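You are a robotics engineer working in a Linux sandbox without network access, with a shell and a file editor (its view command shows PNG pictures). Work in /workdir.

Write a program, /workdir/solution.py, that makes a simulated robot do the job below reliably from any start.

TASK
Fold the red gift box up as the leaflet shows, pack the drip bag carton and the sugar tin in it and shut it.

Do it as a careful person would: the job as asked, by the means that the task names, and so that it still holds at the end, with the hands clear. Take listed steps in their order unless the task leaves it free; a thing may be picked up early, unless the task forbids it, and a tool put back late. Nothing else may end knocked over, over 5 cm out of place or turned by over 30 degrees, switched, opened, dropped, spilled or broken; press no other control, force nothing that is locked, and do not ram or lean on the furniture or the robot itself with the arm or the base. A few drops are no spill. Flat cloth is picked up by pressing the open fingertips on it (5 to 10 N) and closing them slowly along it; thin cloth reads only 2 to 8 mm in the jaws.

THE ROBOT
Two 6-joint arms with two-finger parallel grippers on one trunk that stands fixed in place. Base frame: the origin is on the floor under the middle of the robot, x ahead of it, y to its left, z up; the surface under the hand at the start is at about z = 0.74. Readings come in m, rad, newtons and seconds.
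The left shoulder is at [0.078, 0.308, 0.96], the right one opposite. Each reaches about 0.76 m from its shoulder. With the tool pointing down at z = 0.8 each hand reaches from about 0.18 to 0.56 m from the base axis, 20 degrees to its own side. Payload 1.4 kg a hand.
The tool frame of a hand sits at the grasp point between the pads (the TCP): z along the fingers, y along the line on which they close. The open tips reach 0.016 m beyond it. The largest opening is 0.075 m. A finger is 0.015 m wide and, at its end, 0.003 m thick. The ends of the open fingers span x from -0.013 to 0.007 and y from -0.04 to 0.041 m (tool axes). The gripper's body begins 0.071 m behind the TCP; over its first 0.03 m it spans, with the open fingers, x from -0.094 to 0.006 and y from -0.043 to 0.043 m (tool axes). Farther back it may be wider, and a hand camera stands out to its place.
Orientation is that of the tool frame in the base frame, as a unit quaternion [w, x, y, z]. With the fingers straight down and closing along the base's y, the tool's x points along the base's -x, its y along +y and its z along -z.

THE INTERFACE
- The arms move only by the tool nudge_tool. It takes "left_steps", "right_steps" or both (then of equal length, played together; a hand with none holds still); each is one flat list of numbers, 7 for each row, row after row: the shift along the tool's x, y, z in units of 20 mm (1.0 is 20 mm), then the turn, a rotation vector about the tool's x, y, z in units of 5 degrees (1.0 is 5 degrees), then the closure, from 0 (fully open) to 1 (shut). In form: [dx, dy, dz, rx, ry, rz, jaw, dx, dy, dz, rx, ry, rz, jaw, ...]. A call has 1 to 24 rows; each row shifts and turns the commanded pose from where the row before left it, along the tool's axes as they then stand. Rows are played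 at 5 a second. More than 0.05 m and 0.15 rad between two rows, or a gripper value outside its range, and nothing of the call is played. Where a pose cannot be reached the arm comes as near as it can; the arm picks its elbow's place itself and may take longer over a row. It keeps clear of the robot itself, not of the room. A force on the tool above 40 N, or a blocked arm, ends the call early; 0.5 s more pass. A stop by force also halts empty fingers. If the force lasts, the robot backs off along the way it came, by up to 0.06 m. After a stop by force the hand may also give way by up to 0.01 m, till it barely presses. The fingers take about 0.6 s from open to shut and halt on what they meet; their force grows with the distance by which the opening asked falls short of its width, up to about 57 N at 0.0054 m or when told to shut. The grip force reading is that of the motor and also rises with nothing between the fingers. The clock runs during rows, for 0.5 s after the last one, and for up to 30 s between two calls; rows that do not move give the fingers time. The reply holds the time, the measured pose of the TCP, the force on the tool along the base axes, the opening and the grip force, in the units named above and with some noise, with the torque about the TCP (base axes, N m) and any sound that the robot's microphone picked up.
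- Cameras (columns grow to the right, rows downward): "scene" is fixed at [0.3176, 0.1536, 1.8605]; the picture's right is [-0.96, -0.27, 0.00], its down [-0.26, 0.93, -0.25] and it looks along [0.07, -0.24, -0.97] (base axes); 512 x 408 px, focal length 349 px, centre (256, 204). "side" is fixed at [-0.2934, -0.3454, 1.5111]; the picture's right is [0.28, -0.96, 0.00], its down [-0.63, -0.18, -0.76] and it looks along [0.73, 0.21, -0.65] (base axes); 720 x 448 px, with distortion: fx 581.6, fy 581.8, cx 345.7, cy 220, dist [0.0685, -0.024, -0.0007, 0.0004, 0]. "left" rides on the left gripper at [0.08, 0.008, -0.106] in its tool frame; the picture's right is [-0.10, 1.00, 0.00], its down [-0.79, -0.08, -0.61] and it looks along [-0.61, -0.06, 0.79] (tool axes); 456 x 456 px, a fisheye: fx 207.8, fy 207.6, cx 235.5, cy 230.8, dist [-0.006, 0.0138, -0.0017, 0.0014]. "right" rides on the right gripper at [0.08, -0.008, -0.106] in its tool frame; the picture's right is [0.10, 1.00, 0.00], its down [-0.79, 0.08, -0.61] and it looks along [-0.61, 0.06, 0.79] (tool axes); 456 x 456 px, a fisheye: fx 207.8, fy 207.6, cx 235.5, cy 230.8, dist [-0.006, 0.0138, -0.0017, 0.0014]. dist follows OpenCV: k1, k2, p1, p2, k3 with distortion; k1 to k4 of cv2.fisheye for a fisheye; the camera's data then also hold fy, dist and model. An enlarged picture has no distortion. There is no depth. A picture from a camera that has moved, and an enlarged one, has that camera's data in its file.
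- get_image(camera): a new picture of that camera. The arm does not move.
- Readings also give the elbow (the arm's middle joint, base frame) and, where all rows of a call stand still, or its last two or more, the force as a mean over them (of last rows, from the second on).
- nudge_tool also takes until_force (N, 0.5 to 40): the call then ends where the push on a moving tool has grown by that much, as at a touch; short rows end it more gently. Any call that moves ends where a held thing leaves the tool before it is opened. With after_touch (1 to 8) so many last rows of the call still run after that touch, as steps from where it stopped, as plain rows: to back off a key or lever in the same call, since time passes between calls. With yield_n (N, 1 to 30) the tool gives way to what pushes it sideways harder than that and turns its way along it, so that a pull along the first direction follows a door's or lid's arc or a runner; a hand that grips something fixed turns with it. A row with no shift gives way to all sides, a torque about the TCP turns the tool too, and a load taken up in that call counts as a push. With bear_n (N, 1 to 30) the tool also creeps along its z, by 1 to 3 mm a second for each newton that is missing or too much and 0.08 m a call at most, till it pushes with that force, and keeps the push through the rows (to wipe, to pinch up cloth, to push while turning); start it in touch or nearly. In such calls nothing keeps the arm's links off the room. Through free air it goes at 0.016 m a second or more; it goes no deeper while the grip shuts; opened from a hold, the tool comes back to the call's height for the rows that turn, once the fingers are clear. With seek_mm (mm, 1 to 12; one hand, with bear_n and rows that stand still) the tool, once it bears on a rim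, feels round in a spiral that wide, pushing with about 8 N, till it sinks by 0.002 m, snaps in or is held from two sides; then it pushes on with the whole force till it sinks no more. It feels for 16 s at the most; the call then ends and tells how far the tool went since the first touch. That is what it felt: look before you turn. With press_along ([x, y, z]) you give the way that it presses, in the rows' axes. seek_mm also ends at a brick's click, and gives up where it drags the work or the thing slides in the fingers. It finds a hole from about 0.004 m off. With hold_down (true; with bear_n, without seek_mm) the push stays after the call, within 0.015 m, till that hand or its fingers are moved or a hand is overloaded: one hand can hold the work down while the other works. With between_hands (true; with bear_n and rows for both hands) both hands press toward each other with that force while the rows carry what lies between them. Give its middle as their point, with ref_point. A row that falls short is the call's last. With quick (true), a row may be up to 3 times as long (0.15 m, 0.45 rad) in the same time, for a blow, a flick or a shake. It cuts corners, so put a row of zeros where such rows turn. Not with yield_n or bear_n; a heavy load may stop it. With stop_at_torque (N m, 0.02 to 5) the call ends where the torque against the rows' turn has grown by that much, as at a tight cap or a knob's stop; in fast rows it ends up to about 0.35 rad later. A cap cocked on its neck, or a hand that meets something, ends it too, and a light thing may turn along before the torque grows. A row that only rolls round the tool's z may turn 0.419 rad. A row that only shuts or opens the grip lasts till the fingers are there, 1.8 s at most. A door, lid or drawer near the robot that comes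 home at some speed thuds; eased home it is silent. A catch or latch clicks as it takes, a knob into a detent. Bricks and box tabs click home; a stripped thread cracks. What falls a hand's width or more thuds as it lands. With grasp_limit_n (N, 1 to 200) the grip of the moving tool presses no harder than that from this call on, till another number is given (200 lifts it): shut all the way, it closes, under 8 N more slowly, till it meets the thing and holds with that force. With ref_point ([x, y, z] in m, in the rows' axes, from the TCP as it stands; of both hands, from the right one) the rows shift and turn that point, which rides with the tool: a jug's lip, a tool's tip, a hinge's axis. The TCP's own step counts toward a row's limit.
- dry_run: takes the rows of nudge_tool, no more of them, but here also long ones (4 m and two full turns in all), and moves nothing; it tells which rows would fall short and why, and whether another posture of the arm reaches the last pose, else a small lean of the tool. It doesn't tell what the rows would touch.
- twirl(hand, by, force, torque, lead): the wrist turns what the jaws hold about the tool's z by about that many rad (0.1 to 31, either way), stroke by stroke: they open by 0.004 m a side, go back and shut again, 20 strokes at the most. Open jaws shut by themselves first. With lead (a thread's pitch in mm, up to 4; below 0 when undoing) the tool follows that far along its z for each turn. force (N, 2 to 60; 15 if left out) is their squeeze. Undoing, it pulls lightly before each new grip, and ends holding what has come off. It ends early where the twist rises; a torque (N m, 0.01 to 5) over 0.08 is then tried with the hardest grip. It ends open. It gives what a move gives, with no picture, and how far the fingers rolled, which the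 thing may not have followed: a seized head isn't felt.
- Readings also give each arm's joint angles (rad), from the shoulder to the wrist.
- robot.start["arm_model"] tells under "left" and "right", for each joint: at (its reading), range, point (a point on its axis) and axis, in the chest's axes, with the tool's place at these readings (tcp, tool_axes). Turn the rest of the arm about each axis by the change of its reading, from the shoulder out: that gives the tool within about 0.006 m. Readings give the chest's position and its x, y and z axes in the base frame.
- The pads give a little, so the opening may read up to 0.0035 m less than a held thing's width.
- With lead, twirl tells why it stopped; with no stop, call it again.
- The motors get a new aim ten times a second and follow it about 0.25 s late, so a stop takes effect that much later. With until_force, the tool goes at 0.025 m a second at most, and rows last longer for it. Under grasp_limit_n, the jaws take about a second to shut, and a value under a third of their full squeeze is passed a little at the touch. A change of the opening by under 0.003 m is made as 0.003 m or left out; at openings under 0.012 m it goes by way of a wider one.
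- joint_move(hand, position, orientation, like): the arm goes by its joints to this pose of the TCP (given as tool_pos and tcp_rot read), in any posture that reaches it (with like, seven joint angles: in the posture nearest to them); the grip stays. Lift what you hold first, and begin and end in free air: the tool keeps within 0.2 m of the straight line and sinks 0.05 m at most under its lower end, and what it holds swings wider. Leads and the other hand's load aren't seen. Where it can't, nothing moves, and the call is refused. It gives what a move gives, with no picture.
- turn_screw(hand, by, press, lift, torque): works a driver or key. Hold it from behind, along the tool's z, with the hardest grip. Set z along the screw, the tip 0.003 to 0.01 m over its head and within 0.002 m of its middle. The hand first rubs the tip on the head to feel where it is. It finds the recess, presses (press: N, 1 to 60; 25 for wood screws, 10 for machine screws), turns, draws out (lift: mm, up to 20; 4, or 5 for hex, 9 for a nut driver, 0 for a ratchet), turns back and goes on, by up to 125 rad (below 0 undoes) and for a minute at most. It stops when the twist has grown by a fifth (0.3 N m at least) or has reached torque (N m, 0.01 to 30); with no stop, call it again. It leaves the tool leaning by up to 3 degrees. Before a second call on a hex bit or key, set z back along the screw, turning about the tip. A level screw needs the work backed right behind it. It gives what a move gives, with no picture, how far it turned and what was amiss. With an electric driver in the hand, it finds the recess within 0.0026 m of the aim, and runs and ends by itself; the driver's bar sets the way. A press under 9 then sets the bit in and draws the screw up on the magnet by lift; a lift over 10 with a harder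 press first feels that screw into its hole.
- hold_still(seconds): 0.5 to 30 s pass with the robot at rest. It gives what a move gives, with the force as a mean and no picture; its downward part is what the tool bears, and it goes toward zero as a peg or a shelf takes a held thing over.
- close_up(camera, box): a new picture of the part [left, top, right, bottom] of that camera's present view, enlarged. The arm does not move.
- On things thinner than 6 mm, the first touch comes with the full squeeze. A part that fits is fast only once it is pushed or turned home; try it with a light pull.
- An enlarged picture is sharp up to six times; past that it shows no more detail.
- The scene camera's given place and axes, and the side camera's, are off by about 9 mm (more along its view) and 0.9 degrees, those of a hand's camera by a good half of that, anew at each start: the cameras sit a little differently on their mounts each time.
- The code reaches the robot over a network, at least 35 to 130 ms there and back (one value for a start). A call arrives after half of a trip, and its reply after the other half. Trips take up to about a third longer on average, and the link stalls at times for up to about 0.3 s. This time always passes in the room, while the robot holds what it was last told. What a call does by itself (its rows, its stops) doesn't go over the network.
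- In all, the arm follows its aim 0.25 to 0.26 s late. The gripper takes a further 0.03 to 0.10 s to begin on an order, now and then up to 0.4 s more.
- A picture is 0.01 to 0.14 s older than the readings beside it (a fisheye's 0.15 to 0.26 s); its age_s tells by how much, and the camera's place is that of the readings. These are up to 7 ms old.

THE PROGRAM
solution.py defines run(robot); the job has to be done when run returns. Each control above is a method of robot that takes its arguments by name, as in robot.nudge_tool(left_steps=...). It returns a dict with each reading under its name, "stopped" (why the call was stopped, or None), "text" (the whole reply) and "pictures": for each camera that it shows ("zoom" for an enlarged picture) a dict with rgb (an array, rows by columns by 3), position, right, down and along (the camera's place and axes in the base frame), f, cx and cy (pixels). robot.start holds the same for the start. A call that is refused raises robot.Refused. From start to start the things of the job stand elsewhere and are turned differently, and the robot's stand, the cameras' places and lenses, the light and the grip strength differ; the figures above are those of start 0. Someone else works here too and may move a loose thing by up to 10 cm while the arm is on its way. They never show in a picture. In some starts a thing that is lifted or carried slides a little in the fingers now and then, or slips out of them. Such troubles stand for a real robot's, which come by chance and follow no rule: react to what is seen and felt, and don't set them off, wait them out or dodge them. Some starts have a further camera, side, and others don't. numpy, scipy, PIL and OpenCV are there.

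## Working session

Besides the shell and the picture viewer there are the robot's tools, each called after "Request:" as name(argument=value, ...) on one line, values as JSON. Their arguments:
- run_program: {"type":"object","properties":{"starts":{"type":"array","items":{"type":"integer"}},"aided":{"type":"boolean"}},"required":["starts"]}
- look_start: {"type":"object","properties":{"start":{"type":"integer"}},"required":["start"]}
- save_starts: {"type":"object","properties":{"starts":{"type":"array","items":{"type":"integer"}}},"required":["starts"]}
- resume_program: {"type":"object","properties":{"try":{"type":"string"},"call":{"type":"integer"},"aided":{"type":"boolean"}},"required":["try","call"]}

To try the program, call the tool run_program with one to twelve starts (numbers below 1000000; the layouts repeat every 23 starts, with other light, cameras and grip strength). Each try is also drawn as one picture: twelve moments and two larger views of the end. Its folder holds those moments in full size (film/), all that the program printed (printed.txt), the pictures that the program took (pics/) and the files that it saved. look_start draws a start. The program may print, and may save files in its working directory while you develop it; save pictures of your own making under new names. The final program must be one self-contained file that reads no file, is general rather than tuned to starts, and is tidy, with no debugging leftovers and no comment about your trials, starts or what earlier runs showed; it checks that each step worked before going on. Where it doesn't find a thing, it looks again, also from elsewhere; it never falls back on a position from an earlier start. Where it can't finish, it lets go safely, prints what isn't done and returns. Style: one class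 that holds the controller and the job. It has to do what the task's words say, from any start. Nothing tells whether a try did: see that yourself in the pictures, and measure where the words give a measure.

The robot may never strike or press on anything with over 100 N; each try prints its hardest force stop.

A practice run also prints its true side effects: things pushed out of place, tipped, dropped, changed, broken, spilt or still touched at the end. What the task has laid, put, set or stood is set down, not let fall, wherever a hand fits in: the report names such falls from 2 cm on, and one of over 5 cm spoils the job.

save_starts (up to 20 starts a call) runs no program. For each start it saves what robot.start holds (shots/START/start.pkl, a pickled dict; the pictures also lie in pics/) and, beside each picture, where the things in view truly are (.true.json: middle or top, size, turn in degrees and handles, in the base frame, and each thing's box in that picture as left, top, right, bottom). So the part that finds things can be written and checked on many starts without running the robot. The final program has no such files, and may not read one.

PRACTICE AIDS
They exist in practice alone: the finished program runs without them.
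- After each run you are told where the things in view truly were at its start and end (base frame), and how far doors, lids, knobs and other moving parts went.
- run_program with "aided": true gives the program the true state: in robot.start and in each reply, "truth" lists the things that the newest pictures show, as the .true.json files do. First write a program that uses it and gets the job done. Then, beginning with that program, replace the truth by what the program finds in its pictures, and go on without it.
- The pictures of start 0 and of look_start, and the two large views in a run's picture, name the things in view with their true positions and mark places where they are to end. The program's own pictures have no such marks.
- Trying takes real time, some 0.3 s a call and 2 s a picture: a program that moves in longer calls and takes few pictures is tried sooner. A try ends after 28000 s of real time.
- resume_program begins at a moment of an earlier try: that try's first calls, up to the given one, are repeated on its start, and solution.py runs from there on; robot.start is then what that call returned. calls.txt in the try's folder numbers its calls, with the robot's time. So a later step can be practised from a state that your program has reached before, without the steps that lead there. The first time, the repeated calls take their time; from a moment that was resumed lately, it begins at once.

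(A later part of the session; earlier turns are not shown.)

```bash
cd /workdir && cat src/a_base.py src/b_arm.py src/c_box.py
```

```text
"""Folds a roll-end gift box from its flat blank, packs two things in it and shuts it.

Lengths are in mm, forces in N and angles in degrees; only joint angles are in rad.
The box frame lies in the middle of the box's floor: X to its right, Y toward the lid, Z up.
"""
import re
from types import SimpleNamespace

import cv2
import numpy as np
from scipy.optimize import least_squares
from scipy.spatial.transform import Rotation

UP = np.array([0., 0., 1.])
NONE = np.zeros(3)


# ---------------------------------------------------------------- geometry

def rot(vector):
    return cv2.Rodrigues(np.asarray(vector, float))[0]


def rotvec(matrix):
    return cv2.Rodrigues(matrix)[0].ravel()


def rx(degrees):
    return rot([np.radians(degrees), 0, 0])


def ry(degrees):
    return rot([0, np.radians(degrees), 0])


def rz(degrees):
    return rot([0, 0, np.radians(degrees)])


def cos(degrees):
    return np.cos(np.radians(degrees))


def sin(degrees):
    return np.sin(np.radians(degrees))


def wrap(degrees, period=360):
    return (degrees + period / 2) % period - period / 2


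def azimuth(vector):
    return np.degrees(np.arctan2(vector[1], vector[0]))


def norm(vector):
    return np.linalg.norm(vector, axis=-1)


def unit(vector):
    return vector / (norm(vector)[..., None] + 1e-12)


def dot(a, b):
    return (a * b).sum(-1)


def cross(a, b):
    return a[..., [1, 2, 0]] * b[..., [2, 0, 1]] - a[..., [2, 0, 1]] * b[..., [1, 2, 0]]


def from_axes(*axes):
    return Rotation.from_matrix(np.array(axes).T).as_matrix()


def tool(camera, toward=0., lean=0.):
    """Fingers down, with the hand's camera at one azimuth and the hand leaning toward another."""
    return rz(toward) @ ry(lean) @ rz(camera + 180 - toward) @ np.diag([-1., 1., -1.])


# ---------------------------------------------------------------- arms

TIP = np.array([0., 0., 16.])
WIDE = 75.
HAND_BULK = [((95, 0, -132), 30), ((0, 0, -190), 50)]            # balls around the camera and the wrist
MOUNT_FRONT = 170                                                # x of the plate that bears the arms
STRETCHED = .36                                                  # rad of the elbow, just short of straight
JOINTS = [0, 1, 3, 4, 5, 6]
STIFFNESS = np.array([80e3, 80e3, 80e3, 10e3, 10e3, 10e3])      # N mm per rad
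FRICTION = np.array([.004, .007, .007, .006, .005, .005])        # rad by which a joint trails
FLEX = np.radians([.04, .04, .04, .2, .2, .2]) / 1000            # rad per N mm, past the motor
PLAY = np.radians(.12)
LINK_WEIGHTS = np.array([14.7, 9.8, 4.4, 3.9, 7.4])
# Spread of what is calibrated: joint zeros, tilt and shift of the stand, turn and shift of the camera.
ERROR_SPREAD = np.r_[np.radians([.7, 1, 1, 2, 2, 2, .5, 1.5]), 5, 4, 3, np.radians([.5, .5, .5]), 6, 6, 6]


def chain(arm, q):
    """The fingertips' pose and the joints' places and axes, by the maker's model."""
    R, t = np.eye(3), NONE
    points, axes = np.zeros((6, 3)), np.zeros((6, 3))
    for i in range(6):
        points[i], axes[i] = R @ arm.points[i] + t, R @ arm.axes[i]
        R = R @ rot(arm.axes[i] * (q[i] - arm.zero[i]))
        t = points[i] - R @ arm.points[i]
    return R @ arm.tip + t, R @ arm.turn, points, axes


def solve(arm, p, R, q=None):
    """Link angles that bring the fingertips to a pose, and by how much they miss it.

    At a joint's limit the hand gives up its lean rather than its place.
    """
    tilt = rot([*arm.errors[6:8], 0])
    p, R = arm.points[0] + tilt.T @ (p - arm.points[0] - arm.errors[8:11]), tilt.T @ R
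    low, high = arm.low + arm.errors[:6] + .03, arm.high + arm.errors[:6] - .03
    low[2] = STRETCHED
    if q is None:
        q = np.array([np.radians(azimuth(p - arm.points[0])) * arm.axes[0, 2], .7, 1.3, 1.1, 1.57, 0.])
        _, now, _, axes = chain(arm, q)
        q[5] = np.clip(rotvec(R @ now.T) @ axes[5], low[5], high[5])
    for _ in range(30):
        at, now, points, axes = chain(arm, q)
        miss = np.r_[p - at, 200 * rotvec(R @ now.T)]
        J = np.r_[cross(axes, at - points).T, 200 * axes.T]
        step = np.linalg.solve(J.T @ J + 10 * np.eye(6), J.T @ miss)
        free = np.where(step > 0, q < high, q > low)
        if not free.all():
            J, weights = J * free, np.repeat([1, .03], 3)
            step = np.linalg.solve((J.T * weights) @ J + 10 * np.eye(6), J.T @ (weights * miss))
        q = np.clip(q + step * min(1, .4 / (abs(step).max() + 1e-9)), low, high)
        if norm(step) < 2e-4:
            break
    return q, norm(miss)


def levers(arm, q):
    p, _, points, axes = chain(arm, q)
    return cross(axes, p - points)


def slack(arm, q, lag, force=NONE):
    """How far the links stand off their motors, by weight, play and the fingertips' push."""
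    p, R, points, axes = chain(arm, q)
    centres = np.array([points[1:3].mean(0), points[2:4].mean(0), points[4], points[5], p + R @ [-30, 0, -116]])
    torque = np.triu(cross(centres[None] - points[:, None], axes[:, None])[..., 2], -1) @ LINK_WEIGHTS
    torque -= cross(axes, p - points) @ force
    return FLEX * torque + PLAY * np.tanh(torque / 100 - 1.5 * lag / FRICTION * (np.arange(6) == 0))


def true_pose(arm, q, errors):
    p, R = chain(arm, q + errors[:6])[:2]
    tilt = rot([*errors[6:8], 0])
    return arm.points[0] + errors[8:11] + tilt @ (p - arm.points[0]), tilt @ R


def camera_pose(arm, q, errors):
    p, R = true_pose(arm, q, errors)
    return p + R @ (arm.camera[0] + errors[14:17]), R @ rot(errors[11:14]) @ arm.camera[1]


# ---------------------------------------------------------------- the box

def lay_out_blank():
    """For each panel: its parent, the point of its crease nearest the middle, and its outline."""
    def mirrored(half):
        return half + [(-x, y) for x, y in half[::-1]]

    ear = [(90, 57.2), (136, 57.2), (140, 61.2), (140, 95), (115, 109), (90, 111)]
    wing = [(82.3, 116), (90, 117), (99, 121), (107, 127), (115, 135), (124, 147), (131.8, 160), (131.8, 193.5),
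            (82.3, 211)]
    panels = {
        'floor': (None, (0, 0), mirrored([(93.2, -54), (93.2, 54)])),
        'front': ('floor', (0, -54), mirrored([(90.4, -54), (90.4, -112.6), (11, -112.6), (9, -106), (3.5, -102)])),
        'back': ('floor', (0, 54), mirrored([(90.4, 54), (90.4, 113)])),
        'lid': ('back', (0, 113), mirrored([(82.4, 113), (82.4, 217.7)])),
        'tuck': ('lid', (0, 217.7), mirrored([(77.3, 217.7), (77.3, 248), (75.7, 256.3), (71, 263.3), (64, 268),
                                              (56, 269.6)]))}
    for sign, side in ((-1, 'left'), (1, 'right')):
        for name, parent, crease, outline in (
                ('front ear', 'front', 90, [(x, -y) for x, y in ear]),
                ('back ear', 'back', 90, ear),
                ('wing', 'lid', 82.3, wing),
                ('outer', 'floor', 93.2, [(93.2, -55), (152.6, -55.2), (152.6, 55.2), (93.2, 55)]),
                ('top', f'{side} outer', 152.3, [(152.3, -51.2), (159, -51), (159, 51), (152.3, 51.2)]),
                ('inner', f'{side} top', 159, [(159, -51), (216.2, -48.2), (216.2, 48.2), (159, 51)])):
            panels[f'{side} {name}'] = (parent, (sign * crease, 0), [(sign * x, y) for x, y in outline])
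    return {name: make_panel(*panel) for name, panel in panels.items()}


def make_panel(parent, crease, outline):
    crease, outline = np.array([*crease, 0.]), np.array(outline, np.float32)
    return SimpleNamespace(parent=parent, crease=crease, out=unit(crease), outline=outline,
                           length=(outline @ unit(crease)[:2]).max() - norm(crease))


def sample_outline(outline, spacing=4):
    """Points along a polygon and the outward normal at each."""
    points, normals = [], []
    sense = np.sign(cv2.contourArea(outline, True))
    for a, b in zip(outline, np.roll(outline, -1, 0)):
        count = max(1, int(norm(b - a) / spacing))
        for i in range(count):
            points.append([*(a + (b - a) * (i + .5) / count), 0])
            normals.append(sense * unit(np.array([b[1] - a[1], a[0] - b[0], 0.])))
    return np.array(points), np.array(normals)


def carries(upper, name):
    return name is not None and (name == upper or carries(upper, PANELS[name].parent))


def chart_blank():
    """A map of the flat blank with the number of the panel at each mm, or -1."""
    chart = np.full((600, 600), -1, np.int32)
    for i, panel in enumerate(PANELS.values()):
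        cv2.fillPoly(chart, [np.round(panel.outline + 300).astype(np.int32)], i)
    return chart


def panel_at(points):
    x, y = np.moveaxis(np.clip(points[..., :2] + 300.5, 0, 599).astype(int), -1, 0)
    return CHART[y, x]


HALF = 1.5      # half the card's thickness
PANELS = lay_out_blank()
RIMS = {name: sample_outline(panel.outline) for name, panel in PANELS.items()}
OWNER = np.concatenate([[i] * len(RIMS[name][0]) for i, name in enumerate(PANELS)])
CARRIED = {upper: np.array([carries(upper, name) for name in PANELS])[OWNER] for upper in PANELS}
CHART = chart_blank()
SWINGS = dict(front=(0, 115), back=(0, 115), lid=(-60, 100), tuck=(-21, 125), ear=(-60, 125), wing=(-21, 125),
              outer=(0, 95), top=(0, 100), inner=(0, 112))
JOINED = np.array([[a == PANELS[b].parent or b == PANELS[a].parent for a in PANELS] + [False] for b in PANELS])
BEYOND = np.concatenate([panel_at(points + 2.5 * outward) for points, outward in RIMS.values()])
CREASED = JOINED[OWNER, BEYOND]

# The things to pack are known by a mark on their tops: the carton's green stripe, and all of the tin's blue lid.
CARTON = SimpleNamespace(name='drip bag carton', squeeze=7, mark=(100, 18), mark_offset=18.5,
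                         tint=np.array([-1, 1.3, -.3]), tint_range=(.03, .25))
TIN = SimpleNamespace(name='sugar tin', squeeze=12, mark=(91, 55), mark_offset=0,
                      tint=np.array([-.7, -.3, 1]), tint_range=(-.08, .2))
THING_OUTLINE, THING_HEIGHT = (100, 55), 18
PACKING_LEANS = range(-10, 36, 5)


def frames(box):
    """For each panel, the turn and shift that take it from the flat blank to where it is."""
    placed = {'floor': (rz(box['yaw']), np.array([box['x'], box['y'], box['z']]))}
    for name, panel in list(PANELS.items())[1:]:
        R, t = placed[panel.parent]
        folded = R @ rot(cross(panel.out, UP) * np.radians(box[name]))
        placed[name] = folded, t + (R - folded) @ panel.crease
    return placed


def rims(placed):
    """Points along the edges of all panels, with the outward and the face normal at each."""
    parts = [(RIMS[name][0] @ R.T + t, RIMS[name][1] @ R.T, np.tile(R[:, 2], (len(RIMS[name][0]), 1)))
             for name, (R, t) in placed.items()]
    return [np.concatenate(part) for part in zip(*parts)]


def motion(placed, key, points, index):
    """How these rim points move for a unit change in one figure of the box."""
    if key in ('x', 'y', 'z'):
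        return np.tile(np.eye(3)['xyz'.index(key)], (len(points), 1))
    if key == 'yaw':
        return np.radians(cross(UP, points - placed['floor'][1]))
    (R, t), panel = placed[key], PANELS[key]
    return np.radians(cross(R @ cross(panel.out, UP), points - R @ panel.crease - t)) * CARRIED[key][index, None]
```

```bash
cd /workdir && cat src/d_see.py
```

```text
# ---------------------------------------------------------------- pictures

def redness(colours):
    return (colours[..., 0] - colours[..., 1]) / (colours[..., 0] + 10)


def is_warm(colours):
    return colours[..., 0] - colours[..., 2] > .2 * colours[..., 0] + 8


def make_view(picture):
    image = cv2.GaussianBlur(np.asarray(picture['rgb'], np.float32), (0, 0), .7)
    warm = redness(image[is_warm(image)])
    card, table = warm[warm > .41], warm[warm <= .41]
    return SimpleNamespace(
        image=image, p=np.array(picture['position']) * 1000,
        R=from_axes(picture['right'], picture['down'], picture['along']),
        focus=np.array([picture['f'], picture.get('fy', picture['f'])]),
        centre=np.array([picture['cx'], picture['cy']]) - .5,
        fisheye=np.r_[np.array(picture['dist'])[::-1], 1] if picture.get('model') == 'fisheye' else None,
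        limit=(np.median(card) + np.median(table)) / 2 if min(len(card), len(table)) > 200 else .41)


def through_lens(view, local):
    if view.fisheye is None:
        return local[..., :2] / np.maximum(local[..., 2:], 1) * view.focus + view.centre
    radius = norm(local[..., :2]) + 1e-9
    angle = np.arctan2(radius, local[..., 2])
    return local[..., :2] * (angle * np.polyval(view.fisheye, angle ** 2) / radius)[..., None] * view.focus + view.centre


def project(view, points):
    return through_lens(view, (points - view.p) @ view.R)


def pick(image, pixels):
    pixels = np.clip(pixels, -9, 9999).astype(np.float32)
    return cv2.remap(image, pixels[..., 0], pixels[..., 1], cv2.INTER_LINEAR)


def silhouette(view, points, faces):
    mask = np.zeros(view.image.shape[:2], np.uint8)
    for side in (-HALF, 0, HALF):
        pixels = np.round(np.clip(project(view, points + side * faces), -999, 1999) * 8).astype(np.int32)
        for outline in np.split(pixels, np.nonzero(np.diff(OWNER))[0] + 1):
            cv2.fillPoly(mask, [outline], 1, shift=3)
    return mask


def find_outline(view, placed, reach):
    """Where the card's outline lies in a view, within so many pixels of where the model has it.

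    Gives the rim points found, how many pixels each lies farther out, and the pixels for each mm moved.
    """
    points, outward, faces = rims(placed)
    mask = silhouette(view, points, faces)
    _, normals, gains = edge_motion(view, points, outward, faces)
    points = points + HALF * np.sign(dot(gains, faces))[:, None] * faces
    pixels = project(view, points)
    index = np.nonzero(~pick(mask, pixels[:, None] + normals[:, None] * np.arange(2, 6)[:, None]).any(1))[0]
    if not len(index):
        return index, points[index], np.zeros(0), gains[index]

    steps = np.arange(-reach - 4, reach + 4.1, .5)
    colours = pick(view.image, pixels[index, None] + normals[index, None] * steps[:, None])
    red = redness(colours)
    ground = (red < view.limit) & (is_warm(colours) | (colours[..., 0] > 120))
    mean = np.full((1, 8), 1 / 8, np.float32)
    within = cv2.filter2D(np.clip((red - view.limit) / .08, -1, 1).astype(np.float32), -1, mean, anchor=(7, 0))
    beyond = cv2.filter2D(ground.astype(np.float32) * 2 - 1, -1, mean, anchor=(0, 0))
    best = (within + beyond - .4 * abs(steps) / (reach + 1))[:, 8:-8].argmax(1) + 8
    rows = np.arange(len(index))
    across = colours[rows[:, None], best[:, None] + np.arange(-7, 8)]
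    across = across - across[:, -2:].mean(1, keepdims=True)
    card = across[:, :2].mean(1, keepdims=True)
    share = np.clip(dot(across, card) / (dot(card, card) + 1e-6), 0, 1)
    good = (within[rows, best] > .5) & (beyond[rows, best] > .5)
    index = index[good]
    return index, points[index], (steps[best] + (share.sum(1) - 7.5) / 2)[good], gains[index]


def seen_edges(view, placed):
    """The rim points at which a face of the card ends in a view: their numbers, places, pixels, the outward
    direction in the picture, and the pixels along that for each mm moved."""
    points, outward, faces = rims(placed)
    turns, shifts = map(np.array, zip(*placed.values()))
    eyes = (view.p - shifts)[:, None] @ turns
    facing = np.sign(eyes[:, 0, 2])
    points = points + HALF * facing[OWNER, None] * faces + CREASED[:, None] * outward
    index = np.nonzero((~CREASED | (facing[OWNER] < facing[BEYOND])) & (abs(dot(unit(view.p - points), faces)) > .06))[0]
    local = (points[index] - shifts[:, None]) @ turns
    share = local[..., 2:] / (local[..., 2:] - eyes[..., 2:])
    hidden = (share[..., 0] > 0) & (panel_at(local + share * (eyes - local)) == np.arange(len(turns))[:, None])
    index = index[~hidden.any(0)]
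    return index, points[index], *edge_motion(view, points[index], outward[index], faces[index])


def edge_motion(view, points, outward, faces):
    pixels = project(view, points)
    slopes = np.stack([project(view, points + step) - pixels for step in np.eye(3) / 10], -1) * 10
    normals = unit(dot(slopes, cross(outward, faces)[:, None]))[:, ::-1] * [1, -1]
    normals *= np.sign(dot(dot(slopes, outward[:, None]), normals))[:, None]
    return pixels, normals, (slopes * normals[..., None]).sum(1)


def edge_strength(view, pixels, normals, steps):
    """From 0 to 1, how plainly red card ends at these steps along the normals; and the change of colour there."""
    inner, outer = [pick(view.image, pixels[:, None] + normals[:, None] * (steps + off)[:, None]) for off in (-1.3, 1.3)]
    contrast = (redness(inner) - redness(outer)) / .2 + norm(inner - outer) / (norm(inner + outer) + 40) / .2
    return np.clip((redness(inner) - view.limit) / .08 + 1, 0, 1) * np.tanh(contrast.clip(0)), norm(inner - outer)


def find_edges(view, placed, reach):
    """Like find_outline, for all the edges of a partly folded box."""
    index, points, pixels, normals, gains = seen_edges(view, placed)
    steps, rows = np.arange(-reach - 1.5, reach + 1.6, .5), np.arange(len(index))
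    strength, change = edge_strength(view, pixels, normals, steps)
    peaks = (change >= np.roll(change, 1, 1)) & (change >= np.roll(change, -1, 1))
    best = (strength * peaks - .3 * abs(steps) / (reach + 1))[:, 3:-3].argmax(1) + 3
    before, peak, after = [change[rows, best + off] for off in (-1, 0, 1)]
    good = peaks[rows, best] & (strength[rows, best] > .45)
    misses = steps[best] + (after - before) / (2 * peak - before - after + 1e-6) / 4
    return index[good], points[good], misses[good], gains[good]


def shadow(view, placed, scale):
    """The box's silhouette in a picture that is smaller by this factor."""
    mask = np.zeros(np.array(view.image.shape[:2]) // scale, np.float32)
    for name, (R, t) in placed.items():
        pixels = (project(view, PANELS[name].outline @ R[:, :2].T + t) + .5) / scale - .5
        cv2.fillPoly(mask, [np.round(np.clip(pixels, -999, 1999) * 8).astype(np.int32)], 1, shift=3)
    return mask


def evidence_of_card(view, scale):
    red = np.clip((redness(view.image) - view.limit) / .05, -1, 1).astype(np.float32)
    return cv2.resize(red, (red.shape[1] // scale, red.shape[0] // scale), interpolation=cv2.INTER_AREA)


def likeness(box, views):
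    """How well the edges and the silhouette of the box agree with the views."""
    placed, score = frames(box), 0
    for view in views:
        _, _, pixels, normals, _ = seen_edges(view, placed)
        strength = edge_strength(view, pixels, normals, np.array([-1.5, 0, 1.5]))[0].max(1)
        score += (strength - .45).sum() + (shadow(view, placed, 3) * view.evidence).sum() / 10
    return score


def scan_angle(box, name, views):
    """The angle of one crease at which the box looks most like the views."""
    return max([box[name], *np.arange(*SWINGS[name.split()[-1]], 3.)],
               key=lambda angle: likeness({**box, name: angle}, views) - min(abs(angle - box[name]) / 4, 6))


def scan_pose(box, view, most):
    """The box, shifted and turned by up to so much, so that it covers the red of a view from above best."""
    evidence, options = np.pad(evidence_of_card(view, 3), 60, constant_values=-.3), []
    for turn in range(-most, most + 1, 2):
        mask = shadow(view, frames({**box, 'yaw': box['yaw'] + turn}), 3)
        _, score, _, shift = cv2.minMaxLoc(cv2.matchTemplate(evidence, mask, cv2.TM_CCORR))
        options.append((score - abs(turn) / 2, turn, shift))
    _, turn, shift = max(options)
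    pixel = project(view, np.array([box['x'], box['y'], box['z']])) + 3 * (np.array(shift) - 60)
    ray = view.R @ [*(pixel - view.centre) / view.focus, 1]
    x, y, _ = view.p + ray * (box['z'] - view.p[2]) / ray[2]
    return {**box, 'x': x, 'y': y, 'yaw': box['yaw'] + turn}


def mismatch(box, view):
    """The area, in square cm, over which the box's silhouette and the red of a view plainly differ."""
    red = cv2.morphologyEx((evidence_of_card(view, 1) > 0).astype(np.uint8), cv2.MORPH_CLOSE, np.ones((7, 7)))
    mask, patches = shadow(view, frames(box), 1), cv2.findContours(red, cv2.RETR_EXTERNAL, cv2.CHAIN_APPROX_SIMPLE)[0]
    red = cv2.drawContours(0 * red, sorted(patches, key=cv2.contourArea)[-1:], -1, 1, -1)
    odd = cv2.morphologyEx((red != mask).astype(np.uint8), cv2.MORPH_OPEN, np.ones((5, 5)))
    return odd.sum() * ((view.p[2] - box['z']) / view.focus[0] / 10) ** 2


def fit_box(box, spread, views, reaches=(12, 8, 5, 3, 2), find=find_outline):
    """Fits the figures named in spread, and the cameras within their own spread, to the card's outline.

    Gives the box and the doubt left in each figure. The views are corrected in place.
    """
    box, keys = dict(box), list(spread)
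    prior = np.concatenate([[spread[key] for key in keys]] + [view.spread for view in views]) ** -2.
    total = np.zeros(len(prior))
    for reach in reaches:
        placed, rows, misses = frames(box), [], []
        for n, view in enumerate(views):
            index, points, miss, gains = find(view, placed, reach)
            row = np.zeros((len(index), len(prior)))
            for i, key in enumerate(keys):
                row[:, i] = dot(gains, motion(placed, key, points, index))
            row[:, len(keys) + 6 * n:][:, :6] = -np.c_[gains, cross(points - view.p, gains)]
            view.support = (abs(miss) < 1).sum()
            rows.append(row)
            misses.append(miss)
        J, miss = np.concatenate(rows), np.concatenate(misses)
        step = np.zeros(len(prior))
        for scale in np.geomspace(reach, reach / 4, 5):
            weights = 1 / (1 + ((miss - J @ step) / scale) ** 2) ** 2 / (1 + 2 * scale) ** 2
            information = (J.T * weights) @ J + np.diag(prior)
            step = np.linalg.solve(information, J.T @ (weights * miss) - prior * total)
        total += step
        for key, change in zip(keys, step):
            box[key] += change
        for view, change in zip(views, step[len(keys):].reshape(-1, 6)):
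            view.p, view.R = view.p + change[:3], rot(change[3:]) @ view.R
    return box, np.linalg.inv(information)


def fit_folded(box, views, loose, free):
    """Fits the pose of the box and its free creases. The loose ones may be far from where they are expected."""
    def refine(box, views, spread, *reaches):
        return fit_box(box, spread, views, reaches, find_edges)[0]

    views = [SimpleNamespace(**vars(view), evidence=evidence_of_card(view, 3)) for view in views]
    pose = dict(x=6, y=6, yaw=3)
    box = refine(scan_pose(box, views[0], 20), views[:1], pose, 8, 5, 3)
    refine(box, views[1:], {}, 8, 5, 3)
    for _ in range(2):
        for name in loose:
            box[name] = scan_angle(box, name, views)
        box = refine(box, views, {**pose, **dict.fromkeys(free, 4), **dict.fromkeys(loose, 10)}, 10, 6, 4, 3, 2)
    return likeness(box, views), box


def camera_spread(shift, turn):
    return np.repeat([shift, np.radians(turn)], 3)


def grid_around(p, half, cell):
    """Points of a level square."""
    x, y = np.meshgrid(*[np.arange(-half, half + 1., cell)] * 2)
    return np.stack([x, y, 0 * x], -1) + p


def table_grid(z):
    return grid_around([400, 0, z], 680, 4)[:, 70:-30]


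def stamp(grid, *outlines):
    """A mask of polygons on a level grid."""
    mask, cell = np.zeros(grid.shape[:2], np.float32), norm(grid[0, 1] - grid[0, 0])
    for outline in outlines:
        cv2.fillPoly(mask, [np.round((outline - grid[0, 0, :2]) / cell * 8).astype(np.int32)], 1, shift=3)
    return mask


def laid(outline, x, y, yaw):
    return outline @ rz(yaw)[:2, :2].T + [x, y]


def oblong(length, width):
    return np.array([(-1, -1), (1, -1), (1, 1), (-1, 1)]) * [length / 2, width / 2]


def search_blank(view, z):
    """The place and turn of the flat blank that fit a view best, and how well, from 0 to 1."""
    grid = table_grid(z)
    colours = pick(view.image, project(view, grid))
    evidence = np.where(redness(colours) > view.limit, 1, -1. * is_warm(colours)).astype(np.float32)
    best = (0, 0, 0, 0)
    for yaw in range(-180, 180, 3):
        shape = stamp(grid_around(NONE, 320, 4), *[laid(panel.outline, 0, 0, yaw) for panel in PANELS.values()])
        kernel = 2 * shape - cv2.dilate(shape, np.ones((9, 9)))
        _, score, _, (i, j) = cv2.minMaxLoc(cv2.filter2D(evidence, -1, kernel, borderType=cv2.BORDER_CONSTANT))
        best = max(best, (score / abs(kernel).sum(), *grid[j, i, :2], yaw))
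    return best


def search_thing(view, thing, grid, step, where=True):
    """How well, from 0 to 1, a thing's coloured mark shows on a level grid, and the thing's place and turn."""
    colours = pick(view.image, project(view, grid)) + 10
    tint = np.clip(colours @ thing.tint / colours.sum(-1), *thing.tint_range).astype(np.float32)
    around, best = grid_around(NONE, 72, norm(grid[0, 1] - grid[0, 0])), (0, 0, 0, 0)
    for yaw in range(0, 180, step):
        mark, area = [stamp(around, laid(oblong(*np.add(thing.mark, rim)), 0, 0, yaw)) for rim in (0, 24)]
        kernel = mark - area * mark.sum() / area.sum()
        mean, square = [cv2.filter2D(tint ** power, -1, area / area.sum()) for power in (1, 2)]
        spread = np.sqrt((square - mean ** 2 + (np.ptp(thing.tint_range) / 12) ** 2) * area.sum() * (kernel ** 2).sum())
        _, score, _, (i, j) = cv2.minMaxLoc(cv2.filter2D(tint, -1, kernel) / spread * where)
        best = max(best, (score, j, i, yaw))
    score, j, i, yaw = best

    def lettering(p):
        face = grid_around(NONE, 44, 1)[24:-24] @ rz(yaw).T + p
        return abs(np.diff(pick(view.image[..., 1], project(view, face)))).mean()

    return score, max([grid[j, i] + rz(yaw) @ [0, side * thing.mark_offset, 0] for side in (-1, 1)], key=lettering), yaw


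def find_table(view, z):
    """Masks on the table's grid: where its bare top is seen, and all that lies between."""
    colours = pick(view.image, project(view, table_grid(z)))
    warmth = np.clip((colours[..., 0] - colours[..., 2]) / (colours[..., 0] + 10) * 600, 0, 255).astype(np.uint8)
    bare = (colours[..., 0] > 0) & (redness(colours) < view.limit)
    top = (bare & (warmth > cv2.threshold(warmth[bare], 0, 1, cv2.THRESH_OTSU)[0])).astype(np.uint8)
    top = cv2.morphologyEx(cv2.medianBlur(top, 5), cv2.MORPH_OPEN, np.ones((9, 9)))
    patches = cv2.findContours(top, cv2.RETR_EXTERNAL, cv2.CHAIN_APPROX_SIMPLE)[0]
    large = [patch for patch in patches if cv2.contourArea(patch) > max(map(cv2.contourArea, patches)) / 5]
    whole = cv2.fillConvexPoly(np.zeros_like(top), cv2.convexHull(np.concatenate(large)), 1)
    return top & whole, whole


def finger_ends(opening):
    return np.array([[5.8, side * (opening / 2 + 1.7), -1.5] for side in (-1, 1)])


def find_finger_ends(view, camera, opening):
    """The pixels at which the two open fingers end, in an enlarged picture of the hand's own camera."""
    warmth = view.image[..., 0] - view.image[..., 2]
    dark = (warmth < np.maximum(.5 * cv2.dilate(warmth, np.ones((31, 31))), 15)).astype(np.float32)
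    found = []
    for side, end in zip((-1, 1), finger_ends(opening)):
        corners = end + [[0, 0, 0], [0, 4 * side, -20], [0, -1.7 * side, -20], [-25, -1.7 * side, -20]]
        pixels = through_lens(view, (corners - camera[0]) @ camera[1])
        shape = np.zeros((61, 61), np.float32)
        cv2.fillConvexPoly(shape, cv2.convexHull((pixels - pixels[0] + 30).astype(np.int32)), 1)
        score = cv2.filter2D(dark, -1, shape / shape.sum() - (1 - shape) / (1 - shape).sum() * 2)
        rows, columns = np.indices(score.shape)
        score[np.hypot(columns - pixels[0, 0], rows - pixels[0, 1]) > .17 * view.focus[0]] = -1
        _, best, _, (u, v) = cv2.minMaxLoc(score)
        near = (dark > 0) & (abs(columns - u) < 12) & (abs(rows - v) < 15)
        if best < .45 or not near.any():
            return None
        top = rows[near].min()
        found.append([columns[near & (rows < top + 4)].mean(), top - .5])
    return np.array(found)
```

```bash
cd /workdir && cat src/e_move.py src/f_look.py src/g_drag.py
```

```text
# Where the hands look at the flat blank from: x, y and z from its middle, and the hand's turn as tool() takes it.
FIRST_STATIONS = [(0, 100, 160, 150, 140, 12), (50, -20, 110, 200, 140, 30), (-20, 0, 90, 90, 190, 25),
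                  (-30, 90, 80, 200, 60, 35)]
SECOND_STATIONS = [(60, 120, 110, 110, 80, 30), (0, -40, 70, 180, 100, 50), (-40, 130, 60, 220, 140, 10),
                   (-30, -20, 110, 130, 120, 5), (10, 80, 70, 180, 180, 30)]
HOVERS = [(270, 450, 1000), (380, 330, 950), (300, 180, 985)]


class Trouble(Exception):
    """The job cannot go on."""


class Setback(Exception):
    """A step has failed and may be tried again."""


def between(start, end, least=1):
    """Aims (place, turn, opening) that lead from one to another in steps that a row can take."""
    shift, turn = end[0] - start[0], rotvec(start[1].T @ end[1])
    count = max(least, int(max(norm(shift) / 48, norm(turn) / .145)) + 1)
    return [(start[0] + share * shift, start[1] @ rot(share * turn), end[2]) for share in np.arange(1, count + 1) / count]


def level(tracks):
    """Makes the hands' lists of aims equally long."""
    length = max(len(aims) for _, aims in tracks)
    return [(arm, aims + aims[-1:] * (length - len(aims))) for arm, aims in tracks]


def way(p=None, R=None, opening=None, force=NONE, step=30., rest=0):
    """A waypoint of the fingertips: the force they are to exert there, the mm a row, and rows of rest after it."""
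    return SimpleNamespace(p=p, R=R, opening=opening, force=np.asarray(force, float), step=step, rest=rest)


class GiftPacker:
    def __init__(self, robot):
        self.robot = robot
        self.reading = robot.start
        self.left, self.right = self.arms = [self.make_arm('left', 1), self.make_arm('right', -1)]
        self.scene = make_view(robot.start['pictures']['scene'])
        self.scene_errors = np.zeros(6)
        self.box = dict(dict.fromkeys(PANELS, 0.), z=741.5)
        self.sessions, self.places, self.latched, self.clicks = [], {}, set(), 0
        self.home = self.sideways = self.table = self.bare_table = self.fore = self.hind = self.seen = None

    def make_arm(self, name, sign):
        start = self.robot.start
        model, chest = start['arm_model'][name], np.array(start['chest position'])
        turn = from_axes(*model['tool_axes'])
        low, high = np.array(model['range'])[JOINTS].T
        arm = SimpleNamespace(
            name=name, sign=sign, zero=np.array(model['at'])[JOINTS], low=low, high=high, turn=turn,
            points=(np.array(model['point'])[JOINTS] + chest) * 1000, axes=unit(np.array(model['axis'])[JOINTS]),
            tip=(np.array(model['tcp']) + chest) * 1000 + turn @ TIP, errors=np.zeros(len(ERROR_SPREAD)),
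            opening=WIDE, sightings=[])
        self.adopt_reading(arm)
        tcp, R = self.read_pose(arm)
        view = make_view(start['pictures'][name])
        arm.camera, arm.view = (R.T @ (view.p - tcp) - TIP, R.T @ view.R), view
        return arm

    # ------------------------------------------------------------ moving

    def other(self, arm):
        return self.right if arm is self.left else self.left

    def joints(self, arm):
        return np.array(self.reading[f'{arm.name}_joint angles'])[JOINTS]

    def gap(self, arm):
        return self.reading[f'{arm.name}_opening'] * 1000

    def read_pose(self, arm):
        R = Rotation.from_quat(np.roll(self.reading[f'{arm.name}_tcp_rot'], -1)).as_matrix()
        return np.array(self.reading[f'{arm.name}_tool_pos']) * 1000, R

    def command_reading(self, arm):
        """Commands the pose that is read, so that the pose from which the next rows count is known."""
        try:
            self.robot.joint_move(hand=arm.name, position=list(self.reading[f'{arm.name}_tool_pos']),
                                  orientation=list(self.reading[f'{arm.name}_tcp_rot']),
                                  like=list(self.reading[f'{arm.name}_joint angles']))
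        except self.robot.Refused as refusal:
            print(f'{arm.name} hand: {refusal}')
        arm.sent = (*self.read_pose(arm), arm.opening)
        return arm.sent

    def adopt_reading(self, arm):
        arm.aim = self.command_reading(arm)
        arm.order, arm.lag, arm.force = self.joints(arm), np.zeros(6), NONE
        arm.q = arm.order + arm.errors[:6]
        arm.p, arm.R = true_pose(arm, arm.order, arm.errors)

    def push(self, arm):
        """The force that the fingertips exert, from how far the soft joints are held off their orders."""
        q = self.joints(arm)
        A = levers(arm, q) / (STIFFNESS * FRICTION)[:, None]
        return np.linalg.lstsq(A, (arm.order - arm.lag - q) / FRICTION, rcond=None)[0]

    def links(self, arm, force=NONE):
        q = self.joints(arm)
        return q + slack(arm, q, arm.lag, force)

    def felt(self, arm):
        """Where the fingertips truly are."""
        return true_pose(arm, self.links(arm, self.push(arm)), arm.errors)[0]

    def plan(self, arm, point):
        """The aims for one waypoint. Turns are made joint by joint, so that the wrist stays within its range."""
        p0, R0, q0, force0, opening0 = arm.p, arm.R, arm.q, arm.force, arm.opening
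        p1 = p0 if point.p is None else np.asarray(point.p, float)
        R1 = R0 if point.R is None else point.R
        opening1 = opening0 if point.opening is None else point.opening
        turn = rotvec(R1 @ R0.T)
        far = norm(turn) > .8
        q1 = solve(arm, p1, R1)[0] if far else q0
        sweep = abs(q1 - q0).sum() if far else norm(turn)
        count = int(max(norm(p1 - p0) / point.step, sweep / min(.12, point.step / 100),
                        norm(point.force - force0) * 3 / point.step)) + 1
        aims = []
        for share in np.arange(1, count + 1) / count:
            if far and share < 1:
                R = true_pose(arm, q0 + share * (q1 - q0) - arm.errors[:6], arm.errors)[1]
            else:
                R = rot(turn * share) @ R0
            arm.p, arm.R, arm.force = p0 + share * (p1 - p0), R, force0 + share * (point.force - force0)
            arm.opening = opening0 + share * (opening1 - opening0)
            aims += self.order(arm)
        return aims + aims[-1:] * point.rest

    def order(self, arm):
        """Aims for the arm's new target, which is set off by what its force and the joints' friction will take."""
        q = solve(arm, arm.p, arm.R, arm.q)[0]
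        arm.lag, arm.q = np.clip(arm.lag + 2 * (q - arm.q), -FRICTION, FRICTION), q
        motors = q - arm.errors[:6] - slack(arm, q, arm.lag, arm.force)
        arm.order = np.clip(motors + arm.lag + levers(arm, q) @ arm.force / STIFFNESS, arm.low, arm.high)
        tip, R = chain(arm, arm.order)[:2]
        before, arm.aim = arm.aim, (tip - R @ TIP, R, arm.opening)
        return between(before, arm.aim)

    def rows(self, arm, aims):
        rows = []
        for aim in aims:
            (p0, R0, _), (p1, R1, opening), arm.sent = arm.sent, aim, aim
            rows += [*(p1 - p0) @ R0 / 20, *np.degrees(rotvec(R0.T @ R1)) / 5, np.clip(1 - opening / WIDE, 0, 1)]
        return [float(value) for value in rows]

    def play(self, tracks, **options):
        """Plays the aims of one hand or both.

        A call that ends early resets the commands of both arms. After a mere slip or a row that fell a little
        short, the hands go on from where they are.
        """
        tracks, breaks = level(tracks), 0
        while tracks[0][1]:
            self.reading = self.robot.nudge_tool(
                **{f'{arm.name}_steps': self.rows(arm, aims[:24]) for arm, aims in tracks}, **options)
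            self.clicks += 'click' in str(self.reading.get('heard'))
            short = re.search(r'out of reach.*', self.reading['text'])
            why = self.reading['stopped'] or (short and short[0])
            if not why:
                tracks = [(arm, aims[24:]) for arm, aims in tracks]
                continue
            breaks += 1
            if breaks > 4 or not re.search('left the tool|out of reach', why):
                for arm in self.arms:
                    self.adopt_reading(arm)
                raise Setback(why)
            row = re.search(r'row (\d+)', why)
            rest = {arm.name: aims[int(row[1]) + 1 if row else 1:] for arm, aims in tracks}
            ahead = [rest.get(arm.name) or [arm.aim] for arm in self.arms]
            tracks = level([(arm, between(self.command_reading(arm), aims[0], 4) + aims[1:])
                            for arm, aims in zip(self.arms, ahead)])

    def move(self, arm, *points, **options):
        self.play([(arm, [aim for point in points for aim in self.plan(arm, point)])], **options)

    def move_both(self, *pairs):
        """Moves the hands in step through pairs of waypoints, the left hand's first."""
        tracks = [(arm, []) for arm in self.arms]
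        for pair in pairs:
            tracks = level([(arm, aims + self.plan(arm, point)) for (arm, aims), point in zip(tracks, pair)])
        self.play(tracks)

    def trace(self, arm, *points):
        """Takes a hand through waypoints one by one, each set off by what it fell short of those before."""
        off = NONE
        for point in points:
            self.move(arm, way(point.p + off, point.R, point.opening, point.force, point.step))
            off = np.clip(off + .7 * (point.p - self.felt(arm)), -12, 12)

    def settle(self, arm):
        self.trace(arm, *[way(arm.p, step=3)] * 3)

    def wait(self, seconds):
        for done in np.arange(0, seconds, 30):
            self.reading = self.robot.hold_still(seconds=float(min(30, seconds - done)))

    def rise(self, arm, height):
        """Waypoints that draw a hand back along its fingers, then up to this height over the table."""
        top = self.box['z'] + height
        back = arm.p - arm.R[:, 2] * np.clip(top - arm.p[2], 0, 85)
        return [way(step=15), way(back, step=20), way([*back[:2], max(top, back[2])])]

    def over(self, arm, p, R, opening, height):
        """Waypoints to above a place, crossing at this height over the table."""
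        return self.rise(arm, height) + [way([*p[:2], max(p[2], self.box['z'] + height)], R, opening, step=40)]

    def reach(self, arm, p, R, opening=0, height=85):
        """Waypoints that bring the fingertips to a place, at last along the fingers."""
        before = p - 80 * R[:, 2]
        return self.over(arm, before, R, opening, height) + [way(before), way(p, step=15)]

    def park(self, *arms):
        """Takes hands to beside the work, from where their cameras overlook it."""
        for arm in arms:
            place = np.array([340, 395 * arm.sign, 965.])
            if norm(arm.p - place) > 1:
                self.move(arm, *self.over(arm, place, tool(170 * arm.sign, 124 * arm.sign, 41), WIDE, 120))

    def hover(self, x, y, z):
        for arm in self.arms:
            self.move(arm, *self.over(arm, np.array([x, y * arm.sign, z], float), tool(180), WIDE, 200))

    def at(self, x, y, z=0., box=None):
        """A point of the box frame in the base frame."""
        box = box or self.box
        return rz(box['yaw']) @ [x, y, z] + [box['x'], box['y'], box['z']]

    def along(self, x, y, z=0.):
        return rz(self.box['yaw']) @ [x, y, z]

    def in_box_frame(self, p):
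        return (p - self.at(0, 0)) @ rz(self.box['yaw'])

    def hand(self, camera, toward=0., lean=0.):
        """A turn of the hand, by azimuths in the box frame."""
        return rz(self.box['yaw']) @ tool(camera, toward, lean)

    # ------------------------------------------------------------ looking

    def enlarged(self, camera, view, pixel, half):
        height, width = view.image.shape[:2]
        half = min(half, height / 2 - 1)
        u, v = np.clip(pixel, half, [width - half, height - half])
        frame = [int(u - half), int(v - half), int(u + half), int(v + half)]
        return make_view(self.robot.close_up(camera=camera, box=frame)['pictures']['zoom'])

    def view_from(self, arm, p=None, radius=0):
        """A picture of a hand's camera or, with no arm, of the scene camera: all of it, or enlarged around a point."""
        if arm:
            camera, lens, given = arm.name, arm.view, self.read_pose(arm)[1] @ arm.camera[1]
            place, turn = camera_pose(arm, self.links(arm, arm.force), arm.errors)
        else:
            camera, lens, given = 'scene', self.scene, self.scene.R
            place, turn = lens.p + self.scene_errors[:3], rot(self.scene_errors[3:]) @ given
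        if p is None:
            view = make_view(self.robot.get_image(camera=camera)['pictures'][camera])
        else:
            view = self.enlarged(camera, lens, through_lens(lens, (p - place) @ turn), radius * lens.focus[0] / norm(p - place))
        view.p, view.R = place, turn @ given.T @ view.R
        view.spread = camera_spread(1, .3) if arm else camera_spread(.5, .02)
        return view

    def find_blank(self):
        for _ in range(3):
            score, x, y, yaw = search_blank(self.view_from(None), self.box['z'])
            if score > .5:
                self.box.update(x=x, y=y, yaw=yaw)
                view = self.view_from(None, self.at(0, 70), 260)
                self.box = fit_box(self.box, dict(x=20, y=20, yaw=10), [view])[0]
                self.seen = dict(self.box)
                return view
            self.hover(*HOVERS[0])
        raise Trouble('the flat box was not found')

    def look(self):
        """Finds anew where the box is and how far its creases are folded, whether or not the last step has worked."""
        def fit(guess, loose):
            shut = guess['back'] + guess['lid'] > 170
            free = [name for name in list(PANELS)[1:]
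                    if not (shut if carries('lid', PANELS[name].parent) else name.split()[0] in self.latched)]
            return fit_folded(guess, views, [name for name in free if name in loose], free)

        def views_around(box):
            points = rims(frames(box))[0]
            middle = (points.min(0) + points.max(0)) / 2
            return [self.view_from(arm, middle, max(norm(points - middle).max(), 150) + 25) for arm in (None, *self.arms)]

        self.wait(.5)
        loose = [name for name in PANELS if self.box[name] != self.seen[name]]
        guesses = [{**self.box, **{name: self.box[name] + share * (self.seen[name] - self.box[name]) for name in loose}}
                   for share in (0, .5, 1)]
        for _ in range(3):
            views = views_around(guesses[0])
            _, box = max((fit(guess, loose) for guess in guesses), key=lambda result: result[0])
            odd = mismatch(box, views[0])
            if odd < 5:
                break
            overview = self.view_from(None, self.at(0, 0), 450)
            guesses, loose = [scan_pose(guess, overview, 90) for guess in (box, self.box, self.seen)], PANELS
        if odd > 60:
            raise Trouble('the box was not found')
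        self.box, self.seen = box, dict(box)

    def calibrate(self, stations):
        """Learns how the arms and cameras are off, by looking at the flat blank from several stations."""
        for _ in range(3):
            view = self.find_blank()
            view.spread = camera_spread(15, 1.5)
            session = SimpleNamespace(box=dict(self.box), sights=[], shift=np.zeros(3))
            session.sights.append((None, view, fit_box(self.box, {}, [view], (5, 3, 2))[1]))
            self.sessions.append(session)
            middle = np.clip(self.at(0, 60), [390, -50, 0], [440, 50, 1000])
            for arm in self.arms:
                for x, y, z, camera, toward, lean in stations:
                    R = tool(camera * arm.sign, toward * arm.sign, lean)
                    self.move(arm, way(middle + [x, y * arm.sign, z], R, WIDE, step=40))
                    self.sight_blank(arm, session)
                self.park(arm)
                self.sight_blank(arm, session)
            before = dict(self.box)
            self.find_blank()
            if norm(self.at(0, 200) - self.at(0, 200, box=before)) + norm(self.at(0, 0) - self.at(0, 0, box=before)) < 6:
                return
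            self.sessions.pop()
        raise Trouble('the flat box does not lie still')

    def sight_blank(self, arm, session):
        self.wait(.5)
        view = self.view_from(arm)
        view.links = self.links(arm)
        if len(arm.sightings) < 3:
            zoom = self.enlarged(arm.name, arm.view, through_lens(arm.view, -arm.camera[0] @ arm.camera[1]),
                                 .45 * arm.view.focus[0])
            ends = find_finger_ends(zoom, arm.camera, self.gap(arm))
            if ends is not None:
                arm.sightings.append((zoom, self.gap(arm), ends))
        turn = rz(session.box['yaw'] - self.box['yaw'])
        view.p, view.R = self.at(0, 0, box=session.box) + turn @ (view.p - self.at(0, 0)), turn @ view.R
        view.spread = camera_spread(15, 4)
        doubt = fit_box(session.box, {}, [view], (35, 28, 20, 14, 9, 5, 3, 2))[1]
        if view.support > 70:
            session.sights.append((arm, view, doubt + np.diag(camera_spread(.4, .1) ** 2)))
            self.adjust()

    def adjust(self):
        """Finds the errors of both arms and of the scene camera, and the table's height, that explain all sights."""
        size = len(ERROR_SPREAD)
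        spread = np.r_[ERROR_SPREAD, ERROR_SPREAD, camera_spread(12, .9), 15, [50] * 3 * len(self.sessions)]
        whiten = {id(view): np.linalg.inv(np.linalg.cholesky(doubt))
                  for session in self.sessions for _, view, doubt in session.sights}

        def unpack(scaled):
            left, right, scene, height, shifts = np.split(scaled * spread, [size, 2 * size, 2 * size + 6, 2 * size + 7])
            return {'left': left, 'right': right}, scene, 741.5 + height[0], shifts.reshape(-1, 3)

        def misfit(scaled):
            errors, scene, z, shifts = unpack(scaled)
            groups = []
            for session, (x, y, yaw) in zip(self.sessions, shifts):
                origin, back = self.at(0, 0, box=session.box), rz(-yaw)
                for arm, view, _ in session.sights:
                    p, R = (camera_pose(arm, view.links, errors[arm.name]) if arm else
                            (self.scene.p + scene[:3], rot(scene[3:]) @ self.scene.R))
                    p = origin + back @ (p - [origin[0] + x, origin[1] + y, z])
                    groups.append(whiten[id(view)] @ np.r_[p - view.p, rotvec(back @ R @ view.R.T)])
            for arm in self.arms:
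                p, R = arm.camera[0] + errors[arm.name][14:], rot(errors[arm.name][11:14]) @ arm.camera[1]
                groups += [(through_lens(zoom, (finger_ends(gap) - p) @ R) - ends).ravel()
                           for zoom, gap, ends in arm.sightings]
            return np.concatenate([group / (1 + group @ group / 16) ** .3 for group in groups] + [scaled])

        guess = np.r_[self.left.errors, self.right.errors, self.scene_errors, self.box['z'] - 741.5,
                      np.concatenate([session.shift for session in self.sessions])]
        errors, self.scene_errors, z, shifts = unpack(least_squares(misfit, guess / spread, ftol=1e-3, max_nfev=25).x)
        self.left.errors, self.right.errors = errors['left'], errors['right']
        for session, shift in zip(self.sessions, shifts):
            session.shift = shift
        self.box.update({key: session.box[key] + change for key, change in zip(('x', 'y', 'yaw'), shift)}, z=z)

    # ------------------------------------------------------------ bringing the blank within reach

    def on_the_way(self, goal, share):
        """The blank's pose that far along toward a goal, turning about the middle of its outline."""
        yaw = self.box['yaw'] + share * wrap(goal['yaw'] - self.box['yaw'])
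        x, y, _ = (1 - share) * self.at(0, 60) + share * self.at(0, 60, box=goal) - rz(yaw) @ [0, 60, 0]
        return dict(self.box, x=x, y=y, yaw=yaw)

    def on_table(self, p):
        """How far inside the table's edges these points lie."""
        return pick(self.table, (np.array(p, ndmin=3)[..., :2] - table_grid(0)[0, 0, :2]) / 4)

    def drag_turn(self, arm, p):
        toward = azimuth(arm.points[0] - p)
        return tool(toward + 30 * arm.sign, toward - 25 * arm.sign, np.interp(p[0], [300, 420], [3, 27]))

    def choose_spots(self, poses):
        """Two spots of the blank that the hands can follow farthest through these poses, and how far."""
        spots = np.array([(x, y) for x in (-190, -130, -65, 0, 65, 130, 190) for y in (-25, 25)]
                         + [(x, y) for x in (-55, 0, 55) for y in (-80, 85, 140, 190, 240)], float)
        tracks = np.array([[self.at(*spot, box=pose) for pose in poses] for spot in spots])
        ground = np.minimum(tracks[..., 0] - 305, self.on_table(tracks) - 25)
        room = [np.minimum(560 - norm((tracks - arm.points[0])[..., :2]), ground) for arm in self.arms]
        apart = tracks[:, None] - tracks[None]
        margin = np.minimum(np.minimum(room[0][:, None], room[1][None]),
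                            np.minimum(apart[..., 1] - 110, (norm(apart) - 260) / 2))
        score = np.clip(np.minimum.accumulate(margin, -1), -1, 60)
        score = (100 * (score >= 0) + score / len(poses)).sum(-1)
        i, j = np.unravel_index(score.argmax(), score.shape)
        return spots[[i, j]], (np.minimum.accumulate(margin[i, j]) >= 0).sum()

    def lies_at(self, goal, shift, turn):
        return norm(self.at(0, 0) - self.at(0, 0, box=goal)) < shift and abs(wrap(goal['yaw'] - self.box['yaw'])) < turn

    def drag_blank(self, attempt):
        """Slides the flat blank under the fingertips of both hands toward where it lies sideways."""
        poses = [self.on_the_way(self.sideways, share) for share in np.linspace(0, 1, 17)]
        spots, count = self.choose_spots(poses)
        tracks = np.array([[self.at(*spot, HALF, pose) for pose in poses[:max(count, 2)]] for spot in spots])
        for arm, track in zip(self.arms, tracks):
            self.move(arm, *self.over(arm, track[0], self.drag_turn(arm, track[0]), 0, 90), way(track[0] + 15 * UP))
        pairs = [[way(track[0], step=6) for track in tracks], [way(force=-8 * UP, step=6)] * 2]
        for i in range(1, tracks.shape[1]):
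            pairs.append([way(track[i], self.drag_turn(arm, track[i]), force=3 * unit(track[i] - track[i - 1]) - 8 * UP,
                              step=20) for arm, track in zip(self.arms, tracks)])
        self.move_both(*pairs)
        self.move_both([way(self.felt(arm), force=-4 * UP, step=6) for arm in self.arms])
        self.move_both([way(arm.p + 40 * UP, step=10) for arm in self.arms])
```

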